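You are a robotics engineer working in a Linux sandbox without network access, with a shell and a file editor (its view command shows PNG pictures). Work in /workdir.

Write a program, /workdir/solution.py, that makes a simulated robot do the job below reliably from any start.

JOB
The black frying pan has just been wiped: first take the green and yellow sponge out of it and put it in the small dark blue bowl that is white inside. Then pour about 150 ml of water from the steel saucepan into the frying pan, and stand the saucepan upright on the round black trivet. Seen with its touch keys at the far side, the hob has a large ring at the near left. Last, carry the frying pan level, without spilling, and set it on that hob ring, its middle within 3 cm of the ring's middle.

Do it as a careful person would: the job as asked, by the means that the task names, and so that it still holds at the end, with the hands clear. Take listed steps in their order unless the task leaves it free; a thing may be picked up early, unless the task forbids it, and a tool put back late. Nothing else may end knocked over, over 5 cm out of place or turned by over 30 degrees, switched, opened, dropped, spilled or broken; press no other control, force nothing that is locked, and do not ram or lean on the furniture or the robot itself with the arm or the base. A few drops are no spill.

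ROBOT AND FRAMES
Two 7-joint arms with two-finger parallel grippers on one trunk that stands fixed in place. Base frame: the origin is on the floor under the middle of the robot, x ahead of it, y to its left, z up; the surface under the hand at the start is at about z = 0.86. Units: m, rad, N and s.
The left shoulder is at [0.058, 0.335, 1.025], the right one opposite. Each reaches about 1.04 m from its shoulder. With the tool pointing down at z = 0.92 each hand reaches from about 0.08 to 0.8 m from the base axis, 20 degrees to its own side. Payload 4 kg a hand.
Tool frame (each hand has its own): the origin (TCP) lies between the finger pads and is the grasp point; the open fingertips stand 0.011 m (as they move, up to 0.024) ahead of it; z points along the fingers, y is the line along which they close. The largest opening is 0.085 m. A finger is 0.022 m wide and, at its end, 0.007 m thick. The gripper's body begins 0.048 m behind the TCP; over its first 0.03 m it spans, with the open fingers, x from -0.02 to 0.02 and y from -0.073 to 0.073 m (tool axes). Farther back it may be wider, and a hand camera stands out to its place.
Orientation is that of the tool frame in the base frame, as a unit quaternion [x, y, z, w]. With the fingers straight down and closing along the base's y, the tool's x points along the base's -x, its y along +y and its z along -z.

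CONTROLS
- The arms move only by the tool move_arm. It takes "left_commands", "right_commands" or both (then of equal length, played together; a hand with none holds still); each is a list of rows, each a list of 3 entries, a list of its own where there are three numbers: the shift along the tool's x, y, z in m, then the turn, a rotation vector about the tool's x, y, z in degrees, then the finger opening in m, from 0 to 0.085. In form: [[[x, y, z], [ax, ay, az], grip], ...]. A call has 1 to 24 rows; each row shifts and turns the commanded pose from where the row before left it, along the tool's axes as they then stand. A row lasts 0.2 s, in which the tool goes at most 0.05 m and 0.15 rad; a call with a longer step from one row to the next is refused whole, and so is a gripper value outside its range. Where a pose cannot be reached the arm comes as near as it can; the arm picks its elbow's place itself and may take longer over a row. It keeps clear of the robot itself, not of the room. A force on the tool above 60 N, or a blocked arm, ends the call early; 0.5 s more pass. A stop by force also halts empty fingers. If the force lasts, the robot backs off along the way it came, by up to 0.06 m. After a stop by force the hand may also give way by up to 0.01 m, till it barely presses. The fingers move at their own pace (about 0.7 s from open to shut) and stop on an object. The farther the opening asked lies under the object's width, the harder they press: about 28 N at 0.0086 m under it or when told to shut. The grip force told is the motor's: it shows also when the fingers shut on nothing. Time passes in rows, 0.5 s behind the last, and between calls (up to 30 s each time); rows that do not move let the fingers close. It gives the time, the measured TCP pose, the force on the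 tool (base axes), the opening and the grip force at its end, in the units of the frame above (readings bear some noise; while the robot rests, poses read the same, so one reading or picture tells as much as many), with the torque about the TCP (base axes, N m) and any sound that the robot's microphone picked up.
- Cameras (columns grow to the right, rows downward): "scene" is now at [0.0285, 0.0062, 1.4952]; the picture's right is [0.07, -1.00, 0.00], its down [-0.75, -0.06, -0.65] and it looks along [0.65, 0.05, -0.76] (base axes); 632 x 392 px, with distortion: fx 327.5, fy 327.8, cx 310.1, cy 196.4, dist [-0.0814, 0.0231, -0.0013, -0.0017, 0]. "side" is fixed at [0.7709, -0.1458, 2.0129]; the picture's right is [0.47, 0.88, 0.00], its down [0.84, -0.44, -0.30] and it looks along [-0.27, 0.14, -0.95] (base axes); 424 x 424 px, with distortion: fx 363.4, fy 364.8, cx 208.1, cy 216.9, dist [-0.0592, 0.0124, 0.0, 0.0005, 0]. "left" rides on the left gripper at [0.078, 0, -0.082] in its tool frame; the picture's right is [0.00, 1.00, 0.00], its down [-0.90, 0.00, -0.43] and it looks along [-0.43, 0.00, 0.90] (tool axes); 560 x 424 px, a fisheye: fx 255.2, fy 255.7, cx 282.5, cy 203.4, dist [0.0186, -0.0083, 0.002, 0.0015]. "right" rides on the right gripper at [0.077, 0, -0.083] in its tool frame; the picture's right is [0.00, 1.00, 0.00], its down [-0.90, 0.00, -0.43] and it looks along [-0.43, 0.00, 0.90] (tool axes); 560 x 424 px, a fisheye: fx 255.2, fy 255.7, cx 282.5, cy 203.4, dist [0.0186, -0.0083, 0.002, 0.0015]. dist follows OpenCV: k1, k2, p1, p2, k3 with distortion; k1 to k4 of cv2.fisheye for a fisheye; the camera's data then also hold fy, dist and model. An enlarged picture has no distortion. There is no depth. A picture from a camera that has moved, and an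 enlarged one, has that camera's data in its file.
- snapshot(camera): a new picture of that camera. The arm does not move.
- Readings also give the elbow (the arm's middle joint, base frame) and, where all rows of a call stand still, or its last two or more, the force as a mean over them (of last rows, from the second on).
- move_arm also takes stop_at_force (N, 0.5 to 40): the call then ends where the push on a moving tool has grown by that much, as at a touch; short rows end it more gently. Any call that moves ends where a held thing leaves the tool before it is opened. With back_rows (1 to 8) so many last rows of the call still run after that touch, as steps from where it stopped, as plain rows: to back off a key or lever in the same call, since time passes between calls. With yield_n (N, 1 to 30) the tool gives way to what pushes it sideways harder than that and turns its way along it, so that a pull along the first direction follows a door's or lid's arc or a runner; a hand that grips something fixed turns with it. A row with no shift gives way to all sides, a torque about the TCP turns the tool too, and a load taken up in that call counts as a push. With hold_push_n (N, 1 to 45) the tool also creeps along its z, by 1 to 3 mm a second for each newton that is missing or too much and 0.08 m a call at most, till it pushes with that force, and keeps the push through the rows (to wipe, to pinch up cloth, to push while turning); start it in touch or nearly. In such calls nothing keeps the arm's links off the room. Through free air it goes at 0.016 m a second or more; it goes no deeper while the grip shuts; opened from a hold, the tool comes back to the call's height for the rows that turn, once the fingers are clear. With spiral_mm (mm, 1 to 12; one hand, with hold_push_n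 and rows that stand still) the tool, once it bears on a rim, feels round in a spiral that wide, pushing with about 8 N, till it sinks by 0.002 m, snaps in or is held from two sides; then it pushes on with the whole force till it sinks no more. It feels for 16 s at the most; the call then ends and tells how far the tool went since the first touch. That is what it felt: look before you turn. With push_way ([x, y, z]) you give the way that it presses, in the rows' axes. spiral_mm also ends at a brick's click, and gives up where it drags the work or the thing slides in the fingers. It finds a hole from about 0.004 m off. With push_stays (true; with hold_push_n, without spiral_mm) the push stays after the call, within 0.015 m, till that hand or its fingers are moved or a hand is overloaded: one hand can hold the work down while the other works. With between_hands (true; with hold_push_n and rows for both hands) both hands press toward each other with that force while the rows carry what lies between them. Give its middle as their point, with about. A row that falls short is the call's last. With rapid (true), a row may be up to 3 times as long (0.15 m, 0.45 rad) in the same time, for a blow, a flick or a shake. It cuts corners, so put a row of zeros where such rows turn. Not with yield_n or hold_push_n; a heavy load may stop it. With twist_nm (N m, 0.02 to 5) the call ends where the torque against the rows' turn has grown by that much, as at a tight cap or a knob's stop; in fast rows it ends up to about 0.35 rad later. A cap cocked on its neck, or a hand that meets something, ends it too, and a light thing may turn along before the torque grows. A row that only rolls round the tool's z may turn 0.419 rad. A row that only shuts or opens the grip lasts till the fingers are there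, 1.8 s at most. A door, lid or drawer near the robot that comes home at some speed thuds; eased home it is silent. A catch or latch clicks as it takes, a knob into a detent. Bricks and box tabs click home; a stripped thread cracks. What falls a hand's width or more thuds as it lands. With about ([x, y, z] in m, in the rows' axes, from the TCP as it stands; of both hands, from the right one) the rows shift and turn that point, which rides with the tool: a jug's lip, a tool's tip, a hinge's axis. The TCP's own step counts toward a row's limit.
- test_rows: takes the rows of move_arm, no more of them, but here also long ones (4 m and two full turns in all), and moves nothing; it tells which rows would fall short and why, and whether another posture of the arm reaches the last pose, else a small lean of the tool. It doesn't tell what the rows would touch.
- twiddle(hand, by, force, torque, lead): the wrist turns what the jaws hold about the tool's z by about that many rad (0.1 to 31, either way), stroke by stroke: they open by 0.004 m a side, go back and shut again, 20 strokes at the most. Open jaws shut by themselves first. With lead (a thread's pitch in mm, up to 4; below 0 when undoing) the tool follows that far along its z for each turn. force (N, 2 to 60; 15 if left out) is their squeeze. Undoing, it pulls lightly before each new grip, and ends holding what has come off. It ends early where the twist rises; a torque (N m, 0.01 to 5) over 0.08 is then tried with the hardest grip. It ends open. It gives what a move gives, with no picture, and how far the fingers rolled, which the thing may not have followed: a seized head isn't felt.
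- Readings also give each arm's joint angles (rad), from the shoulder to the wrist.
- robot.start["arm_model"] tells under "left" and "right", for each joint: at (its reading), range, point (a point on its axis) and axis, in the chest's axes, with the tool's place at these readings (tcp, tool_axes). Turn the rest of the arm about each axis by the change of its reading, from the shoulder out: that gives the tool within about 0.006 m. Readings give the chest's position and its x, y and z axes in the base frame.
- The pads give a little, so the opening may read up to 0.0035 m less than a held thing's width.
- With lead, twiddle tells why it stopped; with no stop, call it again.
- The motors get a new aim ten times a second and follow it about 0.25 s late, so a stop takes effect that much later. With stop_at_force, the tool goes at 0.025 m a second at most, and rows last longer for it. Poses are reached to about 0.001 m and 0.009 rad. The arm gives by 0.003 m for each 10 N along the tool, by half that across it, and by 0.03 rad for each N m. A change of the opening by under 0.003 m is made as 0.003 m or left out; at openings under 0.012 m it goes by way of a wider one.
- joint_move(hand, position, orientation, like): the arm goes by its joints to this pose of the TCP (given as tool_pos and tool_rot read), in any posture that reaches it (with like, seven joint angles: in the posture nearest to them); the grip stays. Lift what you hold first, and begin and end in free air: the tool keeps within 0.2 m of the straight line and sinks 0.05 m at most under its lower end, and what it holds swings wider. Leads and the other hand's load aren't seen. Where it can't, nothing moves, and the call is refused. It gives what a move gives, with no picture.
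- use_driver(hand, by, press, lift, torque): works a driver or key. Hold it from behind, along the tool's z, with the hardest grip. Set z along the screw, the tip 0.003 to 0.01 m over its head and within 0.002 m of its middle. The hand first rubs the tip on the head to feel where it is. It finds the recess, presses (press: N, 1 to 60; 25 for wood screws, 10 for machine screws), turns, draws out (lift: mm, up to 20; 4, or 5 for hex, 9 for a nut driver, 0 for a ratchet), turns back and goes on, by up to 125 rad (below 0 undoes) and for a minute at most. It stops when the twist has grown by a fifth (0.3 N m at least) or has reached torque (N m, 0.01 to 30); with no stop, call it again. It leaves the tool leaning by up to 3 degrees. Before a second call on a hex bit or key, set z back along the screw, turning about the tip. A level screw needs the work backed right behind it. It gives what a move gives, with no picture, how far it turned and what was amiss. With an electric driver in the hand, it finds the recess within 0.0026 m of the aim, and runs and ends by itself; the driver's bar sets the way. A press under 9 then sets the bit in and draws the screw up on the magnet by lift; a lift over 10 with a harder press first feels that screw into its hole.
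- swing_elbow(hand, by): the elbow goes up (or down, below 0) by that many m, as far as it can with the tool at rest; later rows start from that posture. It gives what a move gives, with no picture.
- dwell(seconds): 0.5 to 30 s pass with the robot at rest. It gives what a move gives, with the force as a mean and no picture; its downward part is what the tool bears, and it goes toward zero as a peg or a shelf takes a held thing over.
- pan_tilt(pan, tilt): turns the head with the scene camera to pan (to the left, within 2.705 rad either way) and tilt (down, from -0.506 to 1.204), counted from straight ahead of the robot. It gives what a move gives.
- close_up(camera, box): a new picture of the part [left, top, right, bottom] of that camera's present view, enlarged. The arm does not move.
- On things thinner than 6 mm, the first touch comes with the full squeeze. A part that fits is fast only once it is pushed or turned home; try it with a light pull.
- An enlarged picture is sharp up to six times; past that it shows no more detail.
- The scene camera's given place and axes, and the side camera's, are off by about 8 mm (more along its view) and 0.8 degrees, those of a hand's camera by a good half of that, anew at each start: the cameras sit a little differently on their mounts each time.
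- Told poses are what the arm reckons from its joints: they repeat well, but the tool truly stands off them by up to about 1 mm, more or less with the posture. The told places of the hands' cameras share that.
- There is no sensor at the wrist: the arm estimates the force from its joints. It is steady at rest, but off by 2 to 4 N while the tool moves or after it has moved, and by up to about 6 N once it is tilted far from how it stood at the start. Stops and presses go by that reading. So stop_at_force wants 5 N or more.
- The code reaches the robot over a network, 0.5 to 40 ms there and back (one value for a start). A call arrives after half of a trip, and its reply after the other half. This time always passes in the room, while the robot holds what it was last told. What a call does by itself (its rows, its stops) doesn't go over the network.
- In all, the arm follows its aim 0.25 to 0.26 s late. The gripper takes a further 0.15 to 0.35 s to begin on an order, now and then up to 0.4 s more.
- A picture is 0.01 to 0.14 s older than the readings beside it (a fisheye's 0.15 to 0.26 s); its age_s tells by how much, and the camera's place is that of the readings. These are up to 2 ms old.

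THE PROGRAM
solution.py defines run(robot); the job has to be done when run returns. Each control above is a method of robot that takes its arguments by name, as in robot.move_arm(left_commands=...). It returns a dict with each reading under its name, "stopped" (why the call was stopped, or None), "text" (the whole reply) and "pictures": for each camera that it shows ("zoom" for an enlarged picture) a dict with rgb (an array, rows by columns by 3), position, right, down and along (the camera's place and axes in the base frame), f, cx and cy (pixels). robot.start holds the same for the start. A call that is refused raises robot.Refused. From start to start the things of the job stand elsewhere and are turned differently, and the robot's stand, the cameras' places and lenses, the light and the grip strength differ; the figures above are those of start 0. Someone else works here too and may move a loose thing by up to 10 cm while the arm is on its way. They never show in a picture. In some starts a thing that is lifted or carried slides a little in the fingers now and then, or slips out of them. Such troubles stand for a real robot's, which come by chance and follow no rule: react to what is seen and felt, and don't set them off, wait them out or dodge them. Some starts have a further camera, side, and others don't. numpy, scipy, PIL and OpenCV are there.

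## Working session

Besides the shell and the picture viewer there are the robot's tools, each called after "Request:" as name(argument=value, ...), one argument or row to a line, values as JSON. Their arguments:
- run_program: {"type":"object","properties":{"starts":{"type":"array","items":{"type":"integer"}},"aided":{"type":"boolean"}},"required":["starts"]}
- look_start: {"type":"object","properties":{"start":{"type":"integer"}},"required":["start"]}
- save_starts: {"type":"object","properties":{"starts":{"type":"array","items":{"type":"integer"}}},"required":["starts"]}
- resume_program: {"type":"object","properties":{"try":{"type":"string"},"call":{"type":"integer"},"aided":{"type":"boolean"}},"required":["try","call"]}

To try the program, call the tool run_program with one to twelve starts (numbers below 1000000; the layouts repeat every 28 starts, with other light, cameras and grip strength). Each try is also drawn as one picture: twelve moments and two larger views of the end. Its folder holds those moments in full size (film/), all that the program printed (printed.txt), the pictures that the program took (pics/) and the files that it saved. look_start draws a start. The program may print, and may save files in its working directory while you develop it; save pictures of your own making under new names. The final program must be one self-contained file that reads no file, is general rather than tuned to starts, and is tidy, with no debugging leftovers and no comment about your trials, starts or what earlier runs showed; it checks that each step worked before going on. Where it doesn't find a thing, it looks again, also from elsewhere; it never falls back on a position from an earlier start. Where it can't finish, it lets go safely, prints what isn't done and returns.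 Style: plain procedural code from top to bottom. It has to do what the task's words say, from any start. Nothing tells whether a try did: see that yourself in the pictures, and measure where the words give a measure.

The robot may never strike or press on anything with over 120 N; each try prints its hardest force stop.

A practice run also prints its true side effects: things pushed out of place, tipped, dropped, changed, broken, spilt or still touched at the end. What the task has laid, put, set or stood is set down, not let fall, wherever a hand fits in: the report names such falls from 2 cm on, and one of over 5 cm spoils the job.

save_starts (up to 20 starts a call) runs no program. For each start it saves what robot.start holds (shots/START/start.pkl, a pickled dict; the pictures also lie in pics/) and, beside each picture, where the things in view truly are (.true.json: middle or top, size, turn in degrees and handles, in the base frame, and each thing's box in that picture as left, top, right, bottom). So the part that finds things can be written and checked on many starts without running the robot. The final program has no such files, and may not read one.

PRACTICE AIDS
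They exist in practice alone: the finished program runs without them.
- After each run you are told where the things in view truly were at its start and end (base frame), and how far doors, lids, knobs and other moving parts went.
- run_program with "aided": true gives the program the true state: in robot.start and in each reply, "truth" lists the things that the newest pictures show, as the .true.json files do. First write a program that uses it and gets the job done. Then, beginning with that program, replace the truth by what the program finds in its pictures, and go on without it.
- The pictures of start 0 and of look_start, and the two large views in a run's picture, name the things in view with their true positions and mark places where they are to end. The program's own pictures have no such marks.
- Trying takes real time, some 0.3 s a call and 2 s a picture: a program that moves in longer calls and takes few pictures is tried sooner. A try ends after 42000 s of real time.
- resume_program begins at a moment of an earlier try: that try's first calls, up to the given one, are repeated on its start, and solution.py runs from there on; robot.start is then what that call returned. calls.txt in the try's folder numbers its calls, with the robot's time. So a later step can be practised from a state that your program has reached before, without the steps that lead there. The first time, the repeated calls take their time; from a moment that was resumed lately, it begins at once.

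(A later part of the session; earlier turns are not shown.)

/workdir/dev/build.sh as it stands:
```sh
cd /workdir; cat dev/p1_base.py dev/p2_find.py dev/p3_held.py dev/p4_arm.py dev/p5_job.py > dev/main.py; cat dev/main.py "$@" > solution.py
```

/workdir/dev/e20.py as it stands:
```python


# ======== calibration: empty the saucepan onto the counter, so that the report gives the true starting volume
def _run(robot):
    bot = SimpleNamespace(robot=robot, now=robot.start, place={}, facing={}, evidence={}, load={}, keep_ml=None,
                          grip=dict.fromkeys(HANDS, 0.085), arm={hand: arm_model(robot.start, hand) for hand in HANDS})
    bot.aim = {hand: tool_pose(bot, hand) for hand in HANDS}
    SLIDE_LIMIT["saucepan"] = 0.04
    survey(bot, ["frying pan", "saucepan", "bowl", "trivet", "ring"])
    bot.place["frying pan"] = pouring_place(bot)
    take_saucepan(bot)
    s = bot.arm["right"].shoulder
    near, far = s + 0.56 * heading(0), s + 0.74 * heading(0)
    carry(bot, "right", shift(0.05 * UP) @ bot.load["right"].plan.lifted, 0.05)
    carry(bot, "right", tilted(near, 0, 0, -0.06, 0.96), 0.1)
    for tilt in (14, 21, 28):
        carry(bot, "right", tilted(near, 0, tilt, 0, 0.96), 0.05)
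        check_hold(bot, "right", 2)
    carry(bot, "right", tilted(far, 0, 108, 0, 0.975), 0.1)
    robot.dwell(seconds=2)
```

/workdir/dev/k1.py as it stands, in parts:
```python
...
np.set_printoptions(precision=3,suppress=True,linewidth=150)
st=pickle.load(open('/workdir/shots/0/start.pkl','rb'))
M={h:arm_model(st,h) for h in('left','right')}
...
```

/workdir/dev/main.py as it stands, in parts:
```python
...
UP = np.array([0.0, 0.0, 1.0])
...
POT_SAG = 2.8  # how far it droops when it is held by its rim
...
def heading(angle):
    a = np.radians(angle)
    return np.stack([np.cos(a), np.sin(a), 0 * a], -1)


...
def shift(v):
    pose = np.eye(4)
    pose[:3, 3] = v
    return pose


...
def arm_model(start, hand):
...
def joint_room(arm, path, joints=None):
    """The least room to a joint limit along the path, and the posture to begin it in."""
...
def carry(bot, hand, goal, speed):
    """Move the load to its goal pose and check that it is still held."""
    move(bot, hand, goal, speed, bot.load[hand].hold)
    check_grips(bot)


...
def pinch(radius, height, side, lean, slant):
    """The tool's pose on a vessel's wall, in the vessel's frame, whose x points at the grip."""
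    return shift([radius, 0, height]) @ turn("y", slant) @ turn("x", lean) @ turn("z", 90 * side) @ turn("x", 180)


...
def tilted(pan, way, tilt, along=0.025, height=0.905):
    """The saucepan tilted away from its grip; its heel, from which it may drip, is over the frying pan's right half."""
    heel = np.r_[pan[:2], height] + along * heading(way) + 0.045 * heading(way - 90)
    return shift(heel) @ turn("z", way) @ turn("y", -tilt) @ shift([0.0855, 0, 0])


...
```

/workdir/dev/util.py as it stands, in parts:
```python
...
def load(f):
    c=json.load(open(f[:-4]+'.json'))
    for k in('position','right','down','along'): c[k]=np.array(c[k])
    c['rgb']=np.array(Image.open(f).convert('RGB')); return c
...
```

Request:
run_program(
  starts=[140,141,142,143,144,145,146,147,148,149,150,151],
  aided=true,
)

```text
start 140: the program ran to its end; ended at 52 s after 17 calls; force stops 0; side effects: saucepan is still touched; picture: runs/032_start140/film.png
truly, at the start (base frame, m): sponge middle [0.596, 0.074, 0.886]; navy flowered bowl middle [0.939, 0.106, 0.89], turned 13.0 degrees; saucepan middle [0.59, -0.303, 0.909], turned -90.0 degrees; frying pan middle [0.621, 0.145, 0.903], turned 70.0 degrees; trivet top [0.331, -0.236, 0.878], turned -46.0 degrees; hob back right ring top [0.398, 0.37, 0.866], turned 90.0 degrees; trivet middle [0.331, -0.236, 0.869], turned -46.0 degrees; meat pie middle [0.448, -0.472, 0.881], turned 90.0 degrees
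truly, at the end (base frame, m): sponge middle [0.596, 0.074, 0.886]; navy flowered bowl middle [0.939, 0.106, 0.89], turned 13.0 degrees; saucepan middle [0.717, -0.336, 1.009], turned 21.0 degrees; frying pan middle [0.621, 0.145, 0.903], turned 70.0 degrees; trivet top [0.331, -0.236, 0.878], turned -46.0 degrees; hob back right ring top [0.398, 0.37, 0.866], turned 90.0 degrees; fork middle [0.75, -0.615, 0.866], turned 90.0 degrees; meat pie middle [0.448, -0.472, 0.881], turned 90.0 degrees; rolling pin middle [0.95, -0.6, 0.881], turned -180.0 degrees; meat pie middle [0.447, -0.692, 0.881], turned 90.0 degrees; glass bowl middle [0.7, -0.8, 0.887], turned 90.0 degrees; trivet middle [0.331, -0.236, 0.869], turned -46.0 degrees
truly, parts that move: hob power key slides from 0 (shut) to 2 (open) mm: -0 at the start, -0 to -0 on the way, -0 at the end
Traceback (most recent call last):
  File "solution.py", line 1103, in run
    _run(robot)
    ~~~~^^^^^^^
  File "solution.py", line 1122, in _run
    carry(bot, "right", tilted(near, 0, 0, -0.06, 0.96), 0.1)
    ~~~~~^^^^^^^^^^^^^^^^^^^^^^^^^^^^^^^^^^^^^^^^^^^^^^^^^^^^
  File "solution.py", line 692, in carry
    move(bot, hand, goal, speed, bot.load[hand].hold)
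    ~~~~^^^^^^^^^^^^^^^^^^^^^^^^^^^^^^^^^^^^^^^^^^^^^
  File "solution.py", line 500, in move
    raise RuntimeError(stopped)
RuntimeError: the arm fell short

start 141: the program ran to its end; ended at 48 s after 16 calls; force stops 0; side effects: saucepan is still touched; picture: runs/032_start141/film.png
truly, at the start (base frame, m): sponge middle [0.596, 0.074, 0.886]; navy flowered bowl middle [0.952, -0.038, 0.89], turned -144.0 degrees; saucepan middle [0.77, -0.329, 0.909], turned 18.0 degrees; frying pan middle [0.621, 0.145, 0.903], turned 70.0 degrees; trivet top [0.326, -0.199, 0.878], turned 13.0 degrees; hob back right ring top [0.398, 0.37, 0.866], turned 90.0 degrees; trivet middle [0.326, -0.199, 0.869], turned 13.0 degrees
truly, at the end (base frame, m): sponge middle [0.596, 0.074, 0.886]; navy flowered bowl middle [0.952, -0.038, 0.89], turned -144.0 degrees; saucepan middle [0.74, -0.401, 1.005], turned -20.0 degrees; frying pan middle [0.621, 0.145, 0.903], turned 70.0 degrees; trivet top [0.326, -0.199, 0.878], turned 13.0 degrees; hob back right ring top [0.398, 0.37, 0.866], turned 90.0 degrees; fork middle [0.75, -0.615, 0.866], turned 90.0 degrees; meat pie middle [0.448, -0.472, 0.881], turned 90.0 degrees; rolling pin middle [0.95, -0.6, 0.881], turned -180.0 degrees
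truly, parts that move: hob power key slides from 0 (shut) to 2 (open) mm: -0 at the start, -0 to -0 on the way, -0 at the end; hob minus key slides from 0 (shut) to 2 (open) mm: -0 at the start, -0 to -0 on the way, -0 at the end
Traceback (most recent call last):
  File "solution.py", line 1103, in run
    _run(robot)
    ~~~~^^^^^^^
  File "solution.py", line 1122, in _run
    carry(bot, "right", tilted(near, 0, 0, -0.06, 0.96), 0.1)
    ~~~~~^^^^^^^^^^^^^^^^^^^^^^^^^^^^^^^^^^^^^^^^^^^^^^^^^^^^
  File "solution.py", line 692, in carry
    move(bot, hand, goal, speed, bot.load[hand].hold)
    ~~~~^^^^^^^^^^^^^^^^^^^^^^^^^^^^^^^^^^^^^^^^^^^^^
  File "solution.py", line 500, in move
    raise RuntimeError(stopped)
RuntimeError: the arm fell short

start 142: the program ran to its end; ended at 49 s after 17 calls; force stops 0; side effects: saucepan is still touched; picture: runs/032_start142/film.png
truly, at the start (base frame, m): sponge middle [0.596, 0.025, 0.886]; navy flowered bowl middle [0.891, -0.307, 0.89], turned 50.0 degrees; saucepan middle [0.59, -0.353, 0.909], turned -90.0 degrees; frying pan middle [0.621, 0.095, 0.903], turned 70.0 degrees; trivet top [0.358, -0.259, 0.878], turned -98.0 degrees; hob back right ring top [0.398, 0.32, 0.866], turned 90.0 degrees; trivet middle [0.358, -0.259, 0.869], turned -98.0 degrees; meat pie middle [0.448, -0.522, 0.881], turned 90.0 degrees; hob one zone key middle [0.764, 0.182, 0.866], slid to -0.0 (shut 0.0, open 0.002); hob plus key middle [0.764, 0.122, 0.866], slid to -0.0 (shut 0.0, open 0.002); hob two zone key middle [0.764, 0.222, 0.866], slid to -0.0 (shut 0.0, open 0.002); hob minus key middle [0.764, 0.082, 0.866], slid to -0.0 (shut 0.0, open 0.002)
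truly, at the end (base frame, m): sponge middle [0.596, 0.025, 0.886]; navy flowered bowl middle [0.891, -0.307, 0.89], turned 50.0 degrees; saucepan middle [0.723, -0.347, 1.01], turned 6.0 degrees; frying pan middle [0.621, 0.095, 0.903], turned 70.0 degrees; trivet top [0.358, -0.259, 0.878], turned -98.0 degrees; hob back right ring top [0.398, 0.32, 0.866], turned 90.0 degrees; fork middle [0.75, -0.665, 0.866], turned 90.0 degrees; meat pie middle [0.448, -0.522, 0.881], turned 90.0 degrees; rolling pin middle [0.95, -0.65, 0.881], turned -180.0 degrees; trivet middle [0.358, -0.259, 0.869], turned -98.0 degrees
truly, parts that move: hob one zone key slides from 0 (shut) to 2 (open) mm: -0 at the start, -0 to -0 on the way, -0 at the end; hob plus key slides from 0 (shut) to 2 (open) mm: -0 at the start, -0 to -0 on the way, -0 at the end; hob two zone key slides from 0 (shut) to 2 (open) mm: -0 at the start, -0 to -0 on the way, -0 at the end; hob minus key slides from 0 (shut) to 2 (open) mm: -0 at the start, -0 to -0 on the way, -0 at the end; hob power key slides from 0 (shut) to 2 (open) mm: -0 at the start, -0 to -0 on the way, -0 at the end
Traceback (most recent call last):
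  File "solution.py", line 1103, in run
    _run(robot)
    ~~~~^^^^^^^
  File "solution.py", line 1122, in _run
    carry(bot, "right", tilted(near, 0, 0, -0.06, 0.96), 0.1)
    ~~~~~^^^^^^^^^^^^^^^^^^^^^^^^^^^^^^^^^^^^^^^^^^^^^^^^^^^^
  File "solution.py", line 692, in carry
    move(bot, hand, goal, speed, bot.load[hand].hold)
    ~~~~^^^^^^^^^^^^^^^^^^^^^^^^^^^^^^^^^^^^^^^^^^^^^
  File "solution.py", line 500, in move
    raise RuntimeError(stopped)
RuntimeError: the arm fell short

start 143: the program ran to its end; ended at 51 s after 17 calls; force stops 0; side effects: saucepan is still touched; picture: runs/032_start143/film.png
truly, at the start (base frame, m): sponge middle [0.546, -0.026, 0.886]; navy flowered bowl middle [0.918, -0.06, 0.89], turned -78.0 degrees; saucepan middle [0.646, -0.369, 0.909], turned -173.0 degrees; frying pan middle [0.571, 0.045, 0.903], turned 70.0 degrees; trivet top [0.266, -0.255, 0.878], turned -86.0 degrees; hob back right ring top [0.348, 0.27, 0.866], turned 90.0 degrees; trivet middle [0.266, -0.255, 0.869], turned -86.0 degrees
truly, at the end (base frame, m): sponge middle [0.546, -0.026, 0.886]; navy flowered bowl middle [0.918, -0.06, 0.89], turned -78.0 degrees; saucepan middle [0.678, -0.291, 1.004], turned 96.0 degrees; frying pan middle [0.571, 0.045, 0.903], turned 70.0 degrees; trivet top [0.266, -0.255, 0.878], turned -86.0 degrees; hob back right ring top [0.348, 0.27, 0.866], turned 90.0 degrees; hob power key middle [0.714, -0.008, 0.866], slid to -0.0 (shut 0.0, open 0.002); hob minus key middle [0.714, 0.032, 0.866], slid to -0.0 (shut 0.0, open 0.002); hob plus key middle [0.714, 0.072, 0.866], slid to -0.0 (shut 0.0, open 0.002); fork middle [0.7, -0.715, 0.866], turned 90.0 degrees; meat pie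 middle [0.398, -0.572, 0.881], turned 90.0 degrees
truly, parts that move: hob power key slides from 0 (shut) to 2 (open) mm: -0 at the start, -0 to -0 on the way, -0 at the end; hob minus key slides from 0 (shut) to 2 (open) mm: -0 at the start, -0 to -0 on the way, -0 at the end; hob plus key slides from 0 (shut) to 2 (open) mm: -0 at the start, -0 to -0 on the way, -0 at the end
Traceback (most recent call last):
  File "solution.py", line 1103, in run
    _run(robot)
    ~~~~^^^^^^^
  File "solution.py", line 1122, in _run
    carry(bot, "right", tilted(near, 0, 0, -0.06, 0.96), 0.1)
    ~~~~~^^^^^^^^^^^^^^^^^^^^^^^^^^^^^^^^^^^^^^^^^^^^^^^^^^^^
  File "solution.py", line 692, in carry
    move(bot, hand, goal, speed, bot.load[hand].hold)
    ~~~~^^^^^^^^^^^^^^^^^^^^^^^^^^^^^^^^^^^^^^^^^^^^^
  File "solution.py", line 500, in move
    raise RuntimeError(stopped)
RuntimeError: the arm fell short

start 144: the program ran to its end; ended at 45 s after 16 calls; force stops 0; side effects: saucepan is still touched; picture: runs/032_start144/film.png
truly, at the start (base frame, m): sponge middle [0.546, -0.026, 0.886]; navy flowered bowl middle [0.797, -0.381, 0.89], turned -135.0 degrees; saucepan middle [0.54, -0.403, 0.909], turned -90.0 degrees; frying pan middle [0.571, 0.045, 0.903], turned 70.0 degrees; trivet top [0.254, -0.3, 0.878], turned 177.0 degrees; hob back right ring top [0.348, 0.27, 0.866], turned 90.0 degrees; trivet middle [0.254, -0.3, 0.869], turned 177.0 degrees; hob one zone key middle [0.714, 0.132, 0.866], slid to -0.0 (shut 0.0, open 0.002); hob plus key middle [0.714, 0.072, 0.866], slid to -0.0 (shut 0.0, open 0.002); hob two zone key middle [0.714, 0.172, 0.866], slid to -0.0 (shut 0.0, open 0.002); hob minus key middle [0.714,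 0.032, 0.866], slid to -0.0 (shut 0.0, open 0.002); hob three zone key middle [0.714, 0.212, 0.866], slid to -0.0 (shut 0.0, open 0.002); hob power key middle [0.714, -0.008, 0.866], slid to -0.0 (shut 0.0, open 0.002)
truly, at the end (base frame, m): sponge middle [0.546, -0.026, 0.886]; navy flowered bowl middle [0.797, -0.381, 0.89], turned -135.0 degrees; saucepan middle [0.697, -0.429, 1.005], turned -45.0 degrees; frying pan middle [0.571, 0.045, 0.903], turned 70.0 degrees; trivet top [0.254, -0.3, 0.878], turned 177.0 degrees; hob back right ring top [0.348, 0.27, 0.866], turned 90.0 degrees; fork middle [0.7, -0.715, 0.866], turned 90.0 degrees; rolling pin middle [0.9, -0.7, 0.881], turned -180.0 degrees; meat pie middle [0.398, -0.572, 0.881], turned 90.0 degrees; hob power key middle [0.714, -0.008, 0.866], slid to -0.0 (shut 0.0, open 0.002); hob minus key middle [0.714, 0.032, 0.866], slid to -0.0 (shut 0.0, open 0.002)
truly, parts that move: hob one zone key slides from 0 (shut) to 2 (open) mm: -0 at the start, -0 to -0 on the way, -0 at the end; hob plus key slides from 0 (shut) to 2 (open) mm: -0 at the start, -0 to -0 on the way, -0 at the end; hob two zone key slides from 0 (shut) to 2 (open) mm: -0 at the start, -0 to -0 on the way, -0 at the end; hob minus key slides from 0 (shut) to 2 (open) mm: -0 at the start, -0 to -0 on the way, -0 at the end; hob three zone key slides from 0 (shut) to 2 (open) mm: -0 at the start, -0 to -0 on the way, -0 at the end; hob power key slides from 0 (shut) to 2 (open) mm: -0 at the start, -0 to -0 on the way, -0 at the end
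Traceback (most recent call last):
  File "solution.py", line 1103, in run
    _run(robot)
    ~~~~^^^^^^^
  File "solution.py", line 1122, in _run
    carry(bot, "right", tilted(near, 0, 0, -0.06, 0.96), 0.1)
    ~~~~~^^^^^^^^^^^^^^^^^^^^^^^^^^^^^^^^^^^^^^^^^^^^^^^^^^^^
  File "solution.py", line 692, in carry
    move(bot, hand, goal, speed, bot.load[hand].hold)
    ~~~~^^^^^^^^^^^^^^^^^^^^^^^^^^^^^^^^^^^^^^^^^^^^^
  File "solution.py", line 500, in move
    raise RuntimeError(stopped)
RuntimeError: the arm fell short

start 145: the program ran to its end; ended at 51 s after 16 calls; force stops 0; side effects: saucepan is still touched; picture: runs/032_start145/film.png
truly, at the start (base frame, m): sponge middle [0.546, -0.025, 0.886]; navy flowered bowl middle [0.811, -0.447, 0.89], turned -56.0 degrees; saucepan middle [0.54, -0.403, 0.909], turned -90.0 degrees; frying pan middle [0.571, 0.045, 0.903], turned 70.0 degrees; trivet top [0.308, -0.346, 0.878], turned -46.0 degrees; hob back right ring top [0.348, 0.27, 0.866], turned 90.0 degrees; trivet middle [0.308, -0.346, 0.869], turned -46.0 degrees; hob plus key middle [0.714, 0.072, 0.866], slid to -0.0 (shut 0.0, open 0.002); hob minus key middle [0.714, 0.032, 0.866], slid to -0.0 (shut 0.0, open 0.002); hob one zone key middle [0.714, 0.132, 0.866], slid to -0.0 (shut 0.0, open 0.002); hob power key middle [0.714, -0.008, 0.866], slid to -0.0 (shut 0.0, open 0.002); hob two zone key middle [0.714, 0.172, 0.866], slid to -0.0 (shut 0.0, open 0.002); hob three zone key middle [0.714, 0.212, 0.866], slid to -0.0 (shut 0.0, open 0.002); meat pie middle [0.398, -0.572, 0.881], turned 90.0 degrees; hob four zone key middle [0.714, 0.252, 0.866], slid to -0.0 (shut 0.0, open 0.002)
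truly, at the end (base frame, m): sponge middle [0.546, -0.025, 0.886]; navy flowered bowl middle [0.811, -0.447, 0.89], turned -56.0 degrees; saucepan middle [0.674, -0.427, 1.006], turned -51.0 degrees; frying pan middle [0.571, 0.045, 0.903], turned 70.0 degrees; trivet top [0.308, -0.346, 0.878], turned -46.0 degrees; hob back right ring top [0.348, 0.27, 0.866], turned 90.0 degrees; fork middle [0.7, -0.715, 0.866], turned 90.0 degrees; meat pie middle [0.398, -0.572, 0.881], turned 90.0 degrees; rolling pin middle [0.9, -0.7, 0.881], turned -180.0 degrees; hob power key middle [0.714, -0.008, 0.866], slid to -0.0 (shut 0.0, open 0.002); trivet middle [0.308, -0.346, 0.869], turned -46.0 degrees; hob minus key middle [0.714, 0.032, 0.866], slid to -0.0 (shut 0.0, open 0.002)
truly, parts that move: hob plus key slides from 0 (shut) to 2 (open) mm: -0 at the start, -0 to -0 on the way, -0 at the end; hob minus key slides from 0 (shut) to 2 (open) mm: -0 at the start, -0 to -0 on the way, -0 at the end; hob one zone key slides from 0 (shut) to 2 (open) mm: -0 at the start, -0 to -0 on the way, -0 at the end; hob power key slides from 0 (shut) to 2 (open) mm: -0 at the start, -0 to -0 on the way, -0 at the end; hob two zone key slides from 0 (shut) to 2 (open) mm: -0 at the start, -0 to -0 on the way, -0 at the end; hob three zone key slides from 0 (shut) to 2 (open) mm: -0 at the start, -0 to -0 on the way, -0 at the end; hob four zone key slides from 0 (shut) to 2 (open) mm: -0 at the start, -0 to -0 on the way, -0 at the end
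Traceback (most recent call last):
  File "solution.py", line 1103, in run
    _run(robot)
    ~~~~^^^^^^^
  File "solution.py", line 1122, in _run
    carry(bot, "right", tilted(near, 0, 0, -0.06, 0.96), 0.1)
    ~~~~~^^^^^^^^^^^^^^^^^^^^^^^^^^^^^^^^^^^^^^^^^^^^^^^^^^^^
  File "solution.py", line 692, in carry
    move(bot, hand, goal, speed, bot.load[hand].hold)
    ~~~~^^^^^^^^^^^^^^^^^^^^^^^^^^^^^^^^^^^^^^^^^^^^^
  File "solution.py", line 500, in move
    raise RuntimeError(stopped)
RuntimeError: the arm fell short

start 146: the program ran to its end; ended at 52 s after 17 calls; force stops 0; side effects: saucepan is still touched; picture: runs/032_start146/film.png
truly, at the start (base frame, m): sponge middle [0.596, 0.074, 0.886]; navy flowered bowl middle [0.982, -0.171, 0.89], turned 135.0 degrees; saucepan middle [0.59, -0.303, 0.909], turned -90.0 degrees; frying pan middle [0.621, 0.145, 0.903], turned 70.0 degrees; trivet top [0.374, -0.263, 0.878], turned 78.0 degrees; hob back right ring top [0.398, 0.37, 0.866], turned 90.0 degrees; trivet middle [0.374, -0.263, 0.869], turned 78.0 degrees
truly, at the end (base frame, m): sponge middle [0.596, 0.074, 0.886]; navy flowered bowl middle [0.982, -0.171, 0.89], turned 135.0 degrees; saucepan middle [0.723, -0.337, 1.008], turned 21.0 degrees; frying pan middle [0.621, 0.145, 0.903], turned 70.0 degrees; trivet top [0.374, -0.263, 0.878], turned 78.0 degrees; hob back right ring top [0.398, 0.37, 0.866], turned 90.0 degrees; fork middle [0.75, -0.615, 0.866], turned 90.0 degrees; meat pie middle [0.448, -0.472, 0.881], turned 90.0 degrees; rolling pin middle [0.95, -0.6, 0.881], turned -180.0 degrees; trivet middle [0.374, -0.263, 0.869], turned 78.0 degrees; meat pie middle [0.447, -0.692, 0.881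], turned 90.0 degrees; glass bowl middle [0.7, -0.8, 0.887], turned 90.0 degrees
truly, parts that move: hob power key slides from 0 (shut) to 2 (open) mm: -0 at the start, -0 to -0 on the way, -0 at the end
Traceback (most recent call last):
  File "solution.py", line 1103, in run
    _run(robot)
    ~~~~^^^^^^^
  File "solution.py", line 1122, in _run
    carry(bot, "right", tilted(near, 0, 0, -0.06, 0.96), 0.1)
    ~~~~~^^^^^^^^^^^^^^^^^^^^^^^^^^^^^^^^^^^^^^^^^^^^^^^^^^^^
  File "solution.py", line 692, in carry
    move(bot, hand, goal, speed, bot.load[hand].hold)
    ~~~~^^^^^^^^^^^^^^^^^^^^^^^^^^^^^^^^^^^^^^^^^^^^^
  File "solution.py", line 500, in move
    raise RuntimeError(stopped)
RuntimeError: the arm fell short

start 147: the program ran to its end; ended at 51 s after 17 calls; force stops 0; side effects: saucepan is still touched; picture: runs/032_start147/film.png
truly, at the start (base frame, m): sponge middle [0.646, 0.024, 0.886]; navy flowered bowl middle [0.963, -0.33, 0.89], turned 71.0 degrees; saucepan middle [0.64, -0.353, 0.909], turned -90.0 degrees; frying pan middle [0.671, 0.095, 0.903], turned 70.0 degrees; trivet top [0.423, -0.274, 0.878], turned 8.0 degrees; hob back right ring top [0.448, 0.32, 0.866], turned 90.0 degrees; trivet middle [0.423, -0.274, 0.869], turned 8.0 degrees
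truly, at the end (base frame, m): sponge middle [0.646, 0.024, 0.886]; navy flowered bowl middle [0.963, -0.33, 0.89], turned 71.0 degrees; saucepan middle [0.731, -0.337, 1.012], turned 24.0 degrees; frying pan middle [0.671, 0.095, 0.903], turned 70.0 degrees; trivet top [0.423, -0.274, 0.878], turned 8.0 degrees; hob back right ring top [0.448, 0.32, 0.866], turned 90.0 degrees; meat pie middle [0.498, -0.522, 0.881], turned 90.0 degrees; fork middle [0.8, -0.665, 0.866], turned 90.0 degrees; trivet middle [0.423, -0.274, 0.869], turned 8.0 degrees; rolling pin middle [1.0, -0.65, 0.881], turned -180.0 degrees
truly, parts that move: hob power key slides from 0 (shut) to 2 (open) mm: -0 at the start, -0 to -0 on the way, -0 at the end
Traceback (most recent call last):
  File "solution.py", line 1103, in run
    _run(robot)
    ~~~~^^^^^^^
  File "solution.py", line 1122, in _run
    carry(bot, "right", tilted(near, 0, 0, -0.06, 0.96), 0.1)
    ~~~~~^^^^^^^^^^^^^^^^^^^^^^^^^^^^^^^^^^^^^^^^^^^^^^^^^^^^
  File "solution.py", line 692, in carry
    move(bot, hand, goal, speed, bot.load[hand].hold)
    ~~~~^^^^^^^^^^^^^^^^^^^^^^^^^^^^^^^^^^^^^^^^^^^^^
  File "solution.py", line 500, in move
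    raise RuntimeError(stopped)
RuntimeError: the arm fell short

start 148: the program ran to its end; ended at 45 s after 16 calls; force stops 0; side effects: saucepan is still touched; picture: runs/032_start148/film.png
truly, at the start (base frame, m): sponge middle [0.546, -0.025, 0.886]; navy flowered bowl middle [0.931, -0.039, 0.89], turned -8.0 degrees; saucepan middle [0.54, -0.403, 0.909], turned -90.0 degrees; frying pan middle [0.571, 0.045, 0.903], turned 70.0 degrees; trivet top [0.265, -0.284, 0.878], turned -174.0 degrees; hob back right ring top [0.348, 0.27, 0.866], turned 90.0 degrees; trivet middle [0.265, -0.284, 0.869], turned -174.0 degrees; meat pie middle [0.398, -0.572, 0.881], turned 90.0 degrees
truly, at the end (base frame, m): sponge middle [0.546, -0.025, 0.886]; navy flowered bowl middle [0.931, -0.039, 0.89], turned -8.0 degrees; saucepan middle [0.702, -0.429, 1.008], turned -40.0 degrees; frying pan middle [0.571, 0.045, 0.903], turned 70.0 degrees; trivet top [0.265, -0.284, 0.878], turned -174.0 degrees; hob back right ring top [0.348, 0.27, 0.866], turned 90.0 degrees; fork middle [0.7, -0.715, 0.866], turned 90.0 degrees; rolling pin middle [0.9, -0.7, 0.881], turned -180.0 degrees; meat pie middle [0.398, -0.572, 0.881], turned 90.0 degrees; hob minus key middle [0.714, 0.032, 0.866], slid to -0.0 (shut 0.0, open 0.002)
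truly, parts that move: hob minus key slides from 0 (shut) to 2 (open) mm: -0 at the start, -0 to -0 on the way, -0 at the end
Traceback (most recent call last):
  File "solution.py", line 1103, in run
    _run(robot)
    ~~~~^^^^^^^
  File "solution.py", line 1122, in _run
    carry(bot, "right", tilted(near, 0, 0, -0.06, 0.96), 0.1)
    ~~~~~^^^^^^^^^^^^^^^^^^^^^^^^^^^^^^^^^^^^^^^^^^^^^^^^^^^^
  File "solution.py", line 692, in carry
    move(bot, hand, goal, speed, bot.load[hand].hold)
    ~~~~^^^^^^^^^^^^^^^^^^^^^^^^^^^^^^^^^^^^^^^^^^^^^
  File "solution.py", line 500, in move
    raise RuntimeError(stopped)
RuntimeError: the arm fell short

start 149: the program ran to its end; ended at 81 s after 28 calls; force stops 0; side effects: saucepan tipped; spilled 416 ml or g; saucepan is still touched; something was spilt; picture: runs/032_start149/film.png
truly, at the start (base frame, m): sponge middle [0.596, 0.025, 0.886]; navy flowered bowl middle [0.915, -0.185, 0.89], turned -113.0 degrees; saucepan middle [0.59, -0.353, 0.909], turned -90.0 degrees; frying pan middle [0.621, 0.095, 0.903], turned 70.0 degrees; trivet top [0.317, -0.241, 0.878], turned 167.0 degrees; hob back right ring top [0.398, 0.32, 0.866], turned 90.0 degrees; trivet middle [0.317, -0.241, 0.869], turned 167.0 degrees; meat pie middle [0.448, -0.522, 0.881], turned 90.0 degrees
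truly, at the end (base frame, m): sponge middle [0.596, 0.025, 0.886]; navy flowered bowl middle [0.915, -0.185, 0.89], turned -113.0 degrees; saucepan middle [0.704, -0.337, 1.103], turned 115.0 degrees; frying pan middle [0.621, 0.095, 0.903], turned 70.0 degrees; trivet top [0.317, -0.241, 0.878], turned 167.0 degrees; hob back right ring top [0.398, 0.32, 0.866], turned 90.0 degrees; meat pie middle [0.448, -0.522, 0.881], turned 90.0 degrees; fork middle [0.75, -0.665, 0.866], turned 90.0 degrees; rolling pin middle [0.95, -0.65, 0.881], turned -180.0 degrees
truly, parts that move: hob power key slides from 0 (shut) to 2 (open) mm: -0 at the start, -0 to -0 on the way, -0 at the end

start 150: the program ran to its end; ended at 83 s after 28 calls; force stops 0; side effects: saucepan tipped; spilled 413 ml or g; saucepan is still touched; something was spilt; picture: runs/032_start150/film.png
truly, at the start (base frame, m): sponge middle [0.646, 0.025, 0.886]; navy flowered bowl middle [0.959, -0.259, 0.89], turned 19.0 degrees; saucepan middle [0.727, -0.349, 0.909], turned 83.0 degrees; frying pan middle [0.671, 0.095, 0.903], turned 70.0 degrees; trivet top [0.392, -0.259, 0.878], turned 77.0 degrees; hob back right ring top [0.448, 0.32, 0.866], turned 90.0 degrees; trivet middle [0.392, -0.259, 0.869], turned 77.0 degrees; meat pie middle [0.498, -0.522, 0.881], turned 90.0 degrees; hob plus key middle [0.814, 0.122, 0.866], slid to -0.0 (shut 0.0, open 0.002); hob minus key middle [0.814, 0.082, 0.866], slid to -0.0 (shut 0.0, open 0.002)
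truly, at the end (base frame, m): sponge middle [0.646, 0.025, 0.886]; navy flowered bowl middle [0.959, -0.259, 0.89], turned 19.0 degrees; saucepan middle [0.702, -0.42, 1.1], turned -112.0 degrees; frying pan middle [0.671, 0.095, 0.903], turned 70.0 degrees; trivet top [0.392, -0.259, 0.878], turned 77.0 degrees; hob back right ring top [0.448, 0.32, 0.866], turned 90.0 degrees; meat pie middle [0.498, -0.522, 0.881], turned 90.0 degrees; trivet middle [0.392, -0.259, 0.869], turned 77.0 degrees; fork middle [0.8, -0.665, 0.866], turned 90.0 degrees
truly, parts that move: hob plus key slides from 0 (shut) to 2 (open) mm: -0 at the start, -0 to -0 on the way, -0 at the end; hob minus key slides from 0 (shut) to 2 (open) mm: -0 at the start, -0 to -0 on the way, -0 at the end; hob power key slides from 0 (shut) to 2 (open) mm: -0 at the start, -0 to -0 on the way, -0 at the end

start 151: the program ran to its end; ended at 47 s after 17 calls; force stops 0; side effects: saucepan is still touched; picture: runs/032_start151/film.png
truly, at the start (base frame, m): sponge middle [0.596, 0.025, 0.886]; navy flowered bowl middle [0.923, -0.379, 0.89], turned -20.0 degrees; saucepan middle [0.59, -0.353, 0.909], turned -90.0 degrees; frying pan middle [0.621, 0.095, 0.903], turned 70.0 degrees; trivet top [0.363, -0.302, 0.878], turned 175.0 degrees; hob back right ring top [0.398, 0.32, 0.866], turned 90.0 degrees; trivet middle [0.363, -0.302, 0.869], turned 175.0 degrees; meat pie middle [0.448, -0.522, 0.881], turned 90.0 degrees
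truly, at the end (base frame, m): sponge middle [0.596, 0.025, 0.886]; navy flowered bowl middle [0.923, -0.379, 0.89], turned -20.0 degrees; saucepan middle [0.72, -0.348, 1.009], turned 10.0 degrees; frying pan middle [0.621, 0.095, 0.903], turned 70.0 degrees; trivet top [0.363, -0.302, 0.878], turned 175.0 degrees; hob back right ring top [0.398, 0.32, 0.866], turned 90.0 degrees; fork middle [0.75, -0.665, 0.866], turned 90.0 degrees; meat pie middle [0.448, -0.522, 0.881], turned 90.0 degrees; rolling pin middle [0.95, -0.65, 0.881], turned -180.0 degrees; trivet middle [0.363, -0.302, 0.869], turned 175.0 degrees
truly, parts that move: hob power key slides from 0 (shut) to 2 (open) mm: -0 at the start, -0 to -0 on the way, -0 at the end
Traceback (most recent call last):
  File "solution.py", line 1103, in run
    _run(robot)
    ~~~~^^^^^^^
  File "solution.py", line 1122, in _run
    carry(bot, "right", tilted(near, 0, 0, -0.06, 0.96), 0.1)
    ~~~~~^^^^^^^^^^^^^^^^^^^^^^^^^^^^^^^^^^^^^^^^^^^^^^^^^^^^
  File "solution.py", line 692, in carry
    move(bot, hand, goal, speed, bot.load[hand].hold)
    ~~~~^^^^^^^^^^^^^^^^^^^^^^^^^^^^^^^^^^^^^^^^^^^^^
  File "solution.py", line 500, in move
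    raise RuntimeError(stopped)
RuntimeError: the arm fell short
```

```bash
cd /workdir; for s in 149 150; do echo $s $(grep "held saucepan" runs/032_start$s/log.txt | sed -E 's/.*tilt ([0-9.]+) true ([0-9]+).* ml ([0-9]+).*/\1(\2):\3/' | tr '\n' ' '); done
python3 - <<'E'
import re
p='dev/e20.py'; s=open(p).read()
s=s.replace("s + 0.56 * heading(0)","s + 0.49 * heading(0)").replace('''    carry(bot, "right", shift(0.05 * UP) @ bot.load["right"].plan.lifted, 0.05)\n''','').replace("tilted(near, 0, 0, -0.06, 0.96)","tilted(near, 0, 0, -0.06, 0.93)").replace("tilted(near, 0, tilt, 0, 0.96)","tilted(near, 0, tilt, 0, 0.94)")
open(p,'w').write(s)
import sys; sys.path.insert(0,'dev')
from main import *
import pickle
st=pickle.load(open('shots/0/start.pkl','rb')); arm=arm_model(st,'right'); s=arm.shoulder
near,far=s+0.49*heading(0),s+0.74*heading(0)
for side in (1,-1):
  for lean in (0,12,-12,24,-24):
    hold=pinch(0.0845,0.068,side,lean,POT_SAG)
    print(side,lean,round(joint_room(arm,[p@hold for p in (tilted(near,0,0,-0.06,0.93),tilted(near,0,14,0,0.94),tilted(near,0,28,0,0.94),tilted(far,0,108,0,0.975))])[0],2),end='; ')
E
sh dev/build.sh dev/hook.py dev/e20.py
```

```text
149 0.1(0):504 2.3(0):373 15.5(16):383 20.9(22):411 28.2(29):385
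150 0.1(0):361 1.1(0):375 15.4(15):392 21.2(21):410 27.6(28):411
1 0 0.28; 1 12 -1.0; 1 -12 0.29; 1 24 -1.0; 1 -24 0.38; -1 0 0.28; -1 12 0.35; -1 -12 0.29; -1 24 0.35; -1 -24 -1.0; 
```

```bash
cd /workdir; grep -h "plan saucepan_route" runs/032_*/log.txt | cut -c23-42 | sort | uniq -c
```

```text
      2 ((-35, -1, 0, 0), np
     12 ((-35, 1, 0, 0), np.
      4 ((35, -1, -12, 0), n
      2 ((35, -1, 0, 0), np.
      4 ((35, 1, 0, 0), np.f
```

Request:
run_program(
  starts=[140,141,142,143,146,147,148,151],
  aided=true,
)

```text
start 140: the program ran to its end; ended at 73 s after 27 calls; force stops 0; side effects: saucepan tipped; spilled 481 ml or g; saucepan is still touched; something was spilt; picture: runs/033_start140/film.png
truly, at the start (base frame, m): sponge middle [0.596, 0.074, 0.886]; navy flowered bowl middle [0.939, 0.106, 0.89], turned 13.0 degrees; saucepan middle [0.59, -0.303, 0.909], turned -90.0 degrees; frying pan middle [0.621, 0.145, 0.903], turned 70.0 degrees; trivet top [0.331, -0.236, 0.878], turned -46.0 degrees; hob back right ring top [0.398, 0.37, 0.866], turned 90.0 degrees; trivet middle [0.331, -0.236, 0.869], turned -46.0 degrees; meat pie middle [0.448, -0.472, 0.881], turned 90.0 degrees
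truly, at the end (base frame, m): sponge middle [0.596, 0.074, 0.886]; navy flowered bowl middle [0.939, 0.106, 0.89], turned 13.0 degrees; saucepan middle [0.699, -0.336, 1.104], turned 112.0 degrees; frying pan middle [0.621, 0.145, 0.903], turned 70.0 degrees; trivet top [0.331, -0.236, 0.878], turned -46.0 degrees; hob back right ring top [0.398, 0.37, 0.866], turned 90.0 degrees; meat pie middle [0.448, -0.472, 0.881], turned 90.0 degrees; fork middle [0.75, -0.615, 0.866], turned 90.0 degrees; rolling pin middle [0.95, -0.6, 0.881], turned -180.0 degrees; trivet middle [0.331, -0.236, 0.869], turned -46.0 degrees; meat pie middle [0.447, -0.692, 0.881], turned 90.0 degrees
truly, parts that move: hob power key slides from 0 (shut) to 2 (open) mm: -0 at the start, -0 to -0 on the way, -0 at the end

start 141: the program ran to its end; ended at 70 s after 26 calls; force stops 0; side effects: saucepan tipped; spilled 397 ml or g; saucepan is still touched; something was spilt; picture: runs/033_start141/film.png
truly, at the start (base frame, m): sponge middle [0.596, 0.074, 0.886]; navy flowered bowl middle [0.952, -0.038, 0.89], turned -144.0 degrees; saucepan middle [0.77, -0.329, 0.909], turned 18.0 degrees; frying pan middle [0.621, 0.145, 0.903], turned 70.0 degrees; trivet top [0.326, -0.199, 0.878], turned 13.0 degrees; hob back right ring top [0.398, 0.37, 0.866], turned 90.0 degrees; trivet middle [0.326, -0.199, 0.869], turned 13.0 degrees
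truly, at the end (base frame, m): sponge middle [0.596, 0.074, 0.886]; navy flowered bowl middle [0.952, -0.038, 0.89], turned -144.0 degrees; saucepan middle [0.71, -0.423, 1.111], turned -114.0 degrees; frying pan middle [0.621, 0.145, 0.903], turned 70.0 degrees; trivet top [0.326, -0.199, 0.878], turned 13.0 degrees; hob back right ring top [0.398, 0.37, 0.866], turned 90.0 degrees; meat pie middle [0.448, -0.472, 0.881], turned 90.0 degrees; fork middle [0.75, -0.615, 0.866], turned 90.0 degrees; rolling pin middle [0.95, -0.6, 0.881], turned -180.0 degrees
truly, parts that move: hob power key slides from 0 (shut) to 2 (open) mm: -0 at the start, -0 to -0 on the way, -0 at the end; hob minus key slides from 0 (shut) to 2 (open) mm: -0 at the start, -0 to -0 on the way, -0 at the end

start 142: the program ran to its end; ended at 74 s after 27 calls; force stops 0; side effects: saucepan tipped; spilled 351 ml or g; saucepan is still touched; something was spilt; picture: runs/033_start142/film.png
truly, at the start (base frame, m): sponge middle [0.596, 0.025, 0.886]; navy flowered bowl middle [0.891, -0.307, 0.89], turned 50.0 degrees; saucepan middle [0.59, -0.353, 0.909], turned -90.0 degrees; frying pan middle [0.621, 0.095, 0.903], turned 70.0 degrees; trivet top [0.358, -0.259, 0.878], turned -98.0 degrees; hob back right ring top [0.398, 0.32, 0.866], turned 90.0 degrees; trivet middle [0.358, -0.259, 0.869], turned -98.0 degrees; meat pie middle [0.448, -0.522, 0.881], turned 90.0 degrees; hob one zone key middle [0.764, 0.182, 0.866], slid to -0.0 (shut 0.0, open 0.002); hob plus key middle [0.764, 0.122, 0.866], slid to -0.0 (shut 0.0, open 0.002); hob two zone key middle [0.764, 0.222, 0.866], slid to -0.0 (shut 0.0, open 0.002); hob minus key middle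 [0.764, 0.082, 0.866], slid to -0.0 (shut 0.0, open 0.002)
truly, at the end (base frame, m): sponge middle [0.596, 0.025, 0.886]; navy flowered bowl middle [0.891, -0.307, 0.89], turned 50.0 degrees; saucepan middle [0.709, -0.332, 1.108], turned 116.0 degrees; frying pan middle [0.621, 0.095, 0.903], turned 70.0 degrees; trivet top [0.358, -0.259, 0.878], turned -98.0 degrees; hob back right ring top [0.398, 0.32, 0.866], turned 90.0 degrees; meat pie middle [0.448, -0.522, 0.881], turned 90.0 degrees; fork middle [0.75, -0.665, 0.866], turned 90.0 degrees; trivet middle [0.358, -0.259, 0.869], turned -98.0 degrees; rolling pin middle [0.95, -0.65, 0.881], turned -180.0 degrees
truly, parts that move: hob one zone key slides from 0 (shut) to 2 (open) mm: -0 at the start, -0 to -0 on the way, -0 at the end; hob plus key slides from 0 (shut) to 2 (open) mm: -0 at the start, -0 to -0 on the way, -0 at the end; hob two zone key slides from 0 (shut) to 2 (open) mm: -0 at the start, -0 to -0 on the way, -0 at the end; hob minus key slides from 0 (shut) to 2 (open) mm: -0 at the start, -0 to -0 on the way, -0 at the end; hob power key slides from 0 (shut) to 2 (open) mm: -0 at the start, -0 to -0 on the way, -0 at the end

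start 143: the program ran to its end; ended at 73 s after 26 calls; force stops 0; side effects: saucepan tipped; spilled 371 ml or g; pie is still touched; saucepan is still touched; something was spilt; picture: runs/033_start143/film.png
truly, at the start (base frame, m): sponge middle [0.546, -0.026, 0.886]; navy flowered bowl middle [0.918, -0.06, 0.89], turned -78.0 degrees; saucepan middle [0.646, -0.369, 0.909], turned -173.0 degrees; frying pan middle [0.571, 0.045, 0.903], turned 70.0 degrees; trivet top [0.266, -0.255, 0.878], turned -86.0 degrees; hob back right ring top [0.348, 0.27, 0.866], turned 90.0 degrees; trivet middle [0.266, -0.255, 0.869], turned -86.0 degrees
truly, at the end (base frame, m): sponge middle [0.546, -0.026, 0.886]; navy flowered bowl middle [0.918, -0.06, 0.89], turned -78.0 degrees; saucepan middle [0.659, -0.161, 1.102], turned 123.0 degrees; frying pan middle [0.571, 0.045, 0.903], turned 70.0 degrees; trivet top [0.266, -0.255, 0.878], turned -86.0 degrees; hob back right ring top [0.348, 0.27, 0.866], turned 90.0 degrees
truly, parts that move: hob power key slides from 0 (shut) to 2 (open) mm: -0 at the start, -0 to -0 on the way, -0 at the end
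Traceback (most recent call last):
  File "solution.py", line 1103, in run
    _run(robot)
    ~~~~^^^^^^^
  File "solution.py", line 1125, in _run
    carry(bot, "right", tilted(far, 0, 108, 0, 0.975), 0.1)
    ~~~~~^^^^^^^^^^^^^^^^^^^^^^^^^^^^^^^^^^^^^^^^^^^^^^^^^^
  File "solution.py", line 692, in carry
    move(bot, hand, goal, speed, bot.load[hand].hold)
    ~~~~^^^^^^^^^^^^^^^^^^^^^^^^^^^^^^^^^^^^^^^^^^^^^
  File "solution.py", line 500, in move
    raise RuntimeError(stopped)
RuntimeError: stopped in row 18 (right hand): the arm was blocked (upper arm on something outside); the commanded pose is now the measured one

start 146: the program ran to its end; ended at 72 s after 27 calls; force stops 0; side effects: saucepan tipped; spilled 477 ml or g; saucepan is still touched; something was spilt; picture: runs/033_start146/film.png
truly, at the start (base frame, m): sponge middle [0.596, 0.074, 0.886]; navy flowered bowl middle [0.982, -0.171, 0.89], turned 135.0 degrees; saucepan middle [0.59, -0.303, 0.909], turned -90.0 degrees; frying pan middle [0.621, 0.145, 0.903], turned 70.0 degrees; trivet top [0.374, -0.263, 0.878], turned 78.0 degrees; hob back right ring top [0.398, 0.37, 0.866], turned 90.0 degrees; trivet middle [0.374, -0.263, 0.869], turned 78.0 degrees
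truly, at the end (base frame, m): sponge middle [0.596, 0.074, 0.886]; navy flowered bowl middle [0.982, -0.171, 0.89], turned 135.0 degrees; saucepan middle [0.707, -0.333, 1.107], turned 116.0 degrees; frying pan middle [0.621, 0.145, 0.903], turned 70.0 degrees; trivet top [0.374, -0.263, 0.878], turned 78.0 degrees; hob back right ring top [0.398, 0.37, 0.866], turned 90.0 degrees; fork middle [0.75, -0.615, 0.866], turned 90.0 degrees; meat pie middle [0.448, -0.472, 0.881], turned 90.0 degrees; trivet middle [0.374, -0.263, 0.869], turned 78.0 degrees; rolling pin middle [0.95, -0.6, 0.881], turned -180.0 degrees
truly, parts that move: hob power key slides from 0 (shut) to 2 (open) mm: -0 at the start, -0 to -0 on the way, -0 at the end

start 147: the program ran to its end; ended at 74 s after 27 calls; force stops 0; side effects: saucepan tipped; spilled 483 ml or g; saucepan is still touched; something was spilt; picture: runs/033_start147/film.png
truly, at the start (base frame, m): sponge middle [0.646, 0.024, 0.886]; navy flowered bowl middle [0.963, -0.33, 0.89], turned 71.0 degrees; saucepan middle [0.64, -0.353, 0.909], turned -90.0 degrees; frying pan middle [0.671, 0.095, 0.903], turned 70.0 degrees; trivet top [0.423, -0.274, 0.878], turned 8.0 degrees; hob back right ring top [0.448, 0.32, 0.866], turned 90.0 degrees; trivet middle [0.423, -0.274, 0.869], turned 8.0 degrees
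truly, at the end (base frame, m): sponge middle [0.646, 0.024, 0.886]; navy flowered bowl middle [0.963, -0.33, 0.89], turned 71.0 degrees; saucepan middle [0.71, -0.332, 1.108], turned 115.0 degrees; frying pan middle [0.671, 0.095, 0.903], turned 70.0 degrees; trivet top [0.423, -0.274, 0.878], turned 8.0 degrees; hob back right ring top [0.448, 0.32, 0.866], turned 90.0 degrees; meat pie middle [0.498, -0.522, 0.881], turned 90.0 degrees; trivet middle [0.423, -0.274, 0.869], turned 8.0 degrees; fork middle [0.8, -0.665, 0.866], turned 90.0 degrees
truly, parts that move: hob power key slides from 0 (shut) to 2 (open) mm: -0 at the start, -0 to -0 on the way, -0 at the end

start 148: the program ran to its end; ended at 69 s after 26 calls; force stops 0; side effects: saucepan tipped; spilled 373 ml or g; saucepan is still touched; something was spilt; picture: runs/033_start148/film.png
truly, at the start (base frame, m): sponge middle [0.546, -0.025, 0.886]; navy flowered bowl middle [0.931, -0.039, 0.89], turned -8.0 degrees; saucepan middle [0.54, -0.403, 0.909], turned -90.0 degrees; frying pan middle [0.571, 0.045, 0.903], turned 70.0 degrees; trivet top [0.265, -0.284, 0.878], turned -174.0 degrees; hob back right ring top [0.348, 0.27, 0.866], turned 90.0 degrees; trivet middle [0.265, -0.284, 0.869], turned -174.0 degrees; meat pie middle [0.398, -0.572, 0.881], turned 90.0 degrees
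truly, at the end (base frame, m): sponge middle [0.546, -0.025, 0.886]; navy flowered bowl middle [0.931, -0.039, 0.89], turned -8.0 degrees; saucepan middle [0.702, -0.429, 1.111], turned -116.0 degrees; frying pan middle [0.571, 0.045, 0.903], turned 70.0 degrees; trivet top [0.265, -0.284, 0.878], turned -174.0 degrees; hob back right ring top [0.348, 0.27, 0.866], turned 90.0 degrees; meat pie middle [0.398, -0.572, 0.881], turned 90.0 degrees; fork middle [0.7, -0.715, 0.866], turned 90.0 degrees
truly, parts that move: hob minus key slides from 0 (shut) to 2 (open) mm: -0 at the start, -0 to -0 on the way, -0 at the end

start 151: the program ran to its end; ended at 72 s after 27 calls; force stops 0; side effects: saucepan tipped; spilled 439 ml or g; saucepan is still touched; something was spilt; picture: runs/033_start151/film.png
truly, at the start (base frame, m): sponge middle [0.596, 0.025, 0.886]; navy flowered bowl middle [0.923, -0.379, 0.89], turned -20.0 degrees; saucepan middle [0.59, -0.353, 0.909], turned -90.0 degrees; frying pan middle [0.621, 0.095, 0.903], turned 70.0 degrees; trivet top [0.363, -0.302, 0.878], turned 175.0 degrees; hob back right ring top [0.398, 0.32, 0.866], turned 90.0 degrees; trivet middle [0.363, -0.302, 0.869], turned 175.0 degrees; meat pie middle [0.448, -0.522, 0.881], turned 90.0 degrees
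truly, at the end (base frame, m): sponge middle [0.596, 0.025, 0.886]; navy flowered bowl middle [0.923, -0.379, 0.89], turned -20.0 degrees; saucepan middle [0.706, -0.335, 1.104], turned 113.0 degrees; frying pan middle [0.621, 0.095, 0.903], turned 70.0 degrees; trivet top [0.363, -0.302, 0.878], turned 175.0 degrees; hob back right ring top [0.398, 0.32, 0.866], turned 90.0 degrees; meat pie middle [0.448, -0.522, 0.881], turned 90.0 degrees; fork middle [0.75, -0.665, 0.866], turned 90.0 degrees; trivet middle [0.363, -0.302, 0.869], turned 175.0 degrees; rolling pin middle [0.95, -0.65, 0.881], turned -180.0 degrees
truly, parts that move: hob power key slides from 0 (shut) to 2 (open) mm: -0 at the start, -0 to -0 on the way, -0 at the end
```

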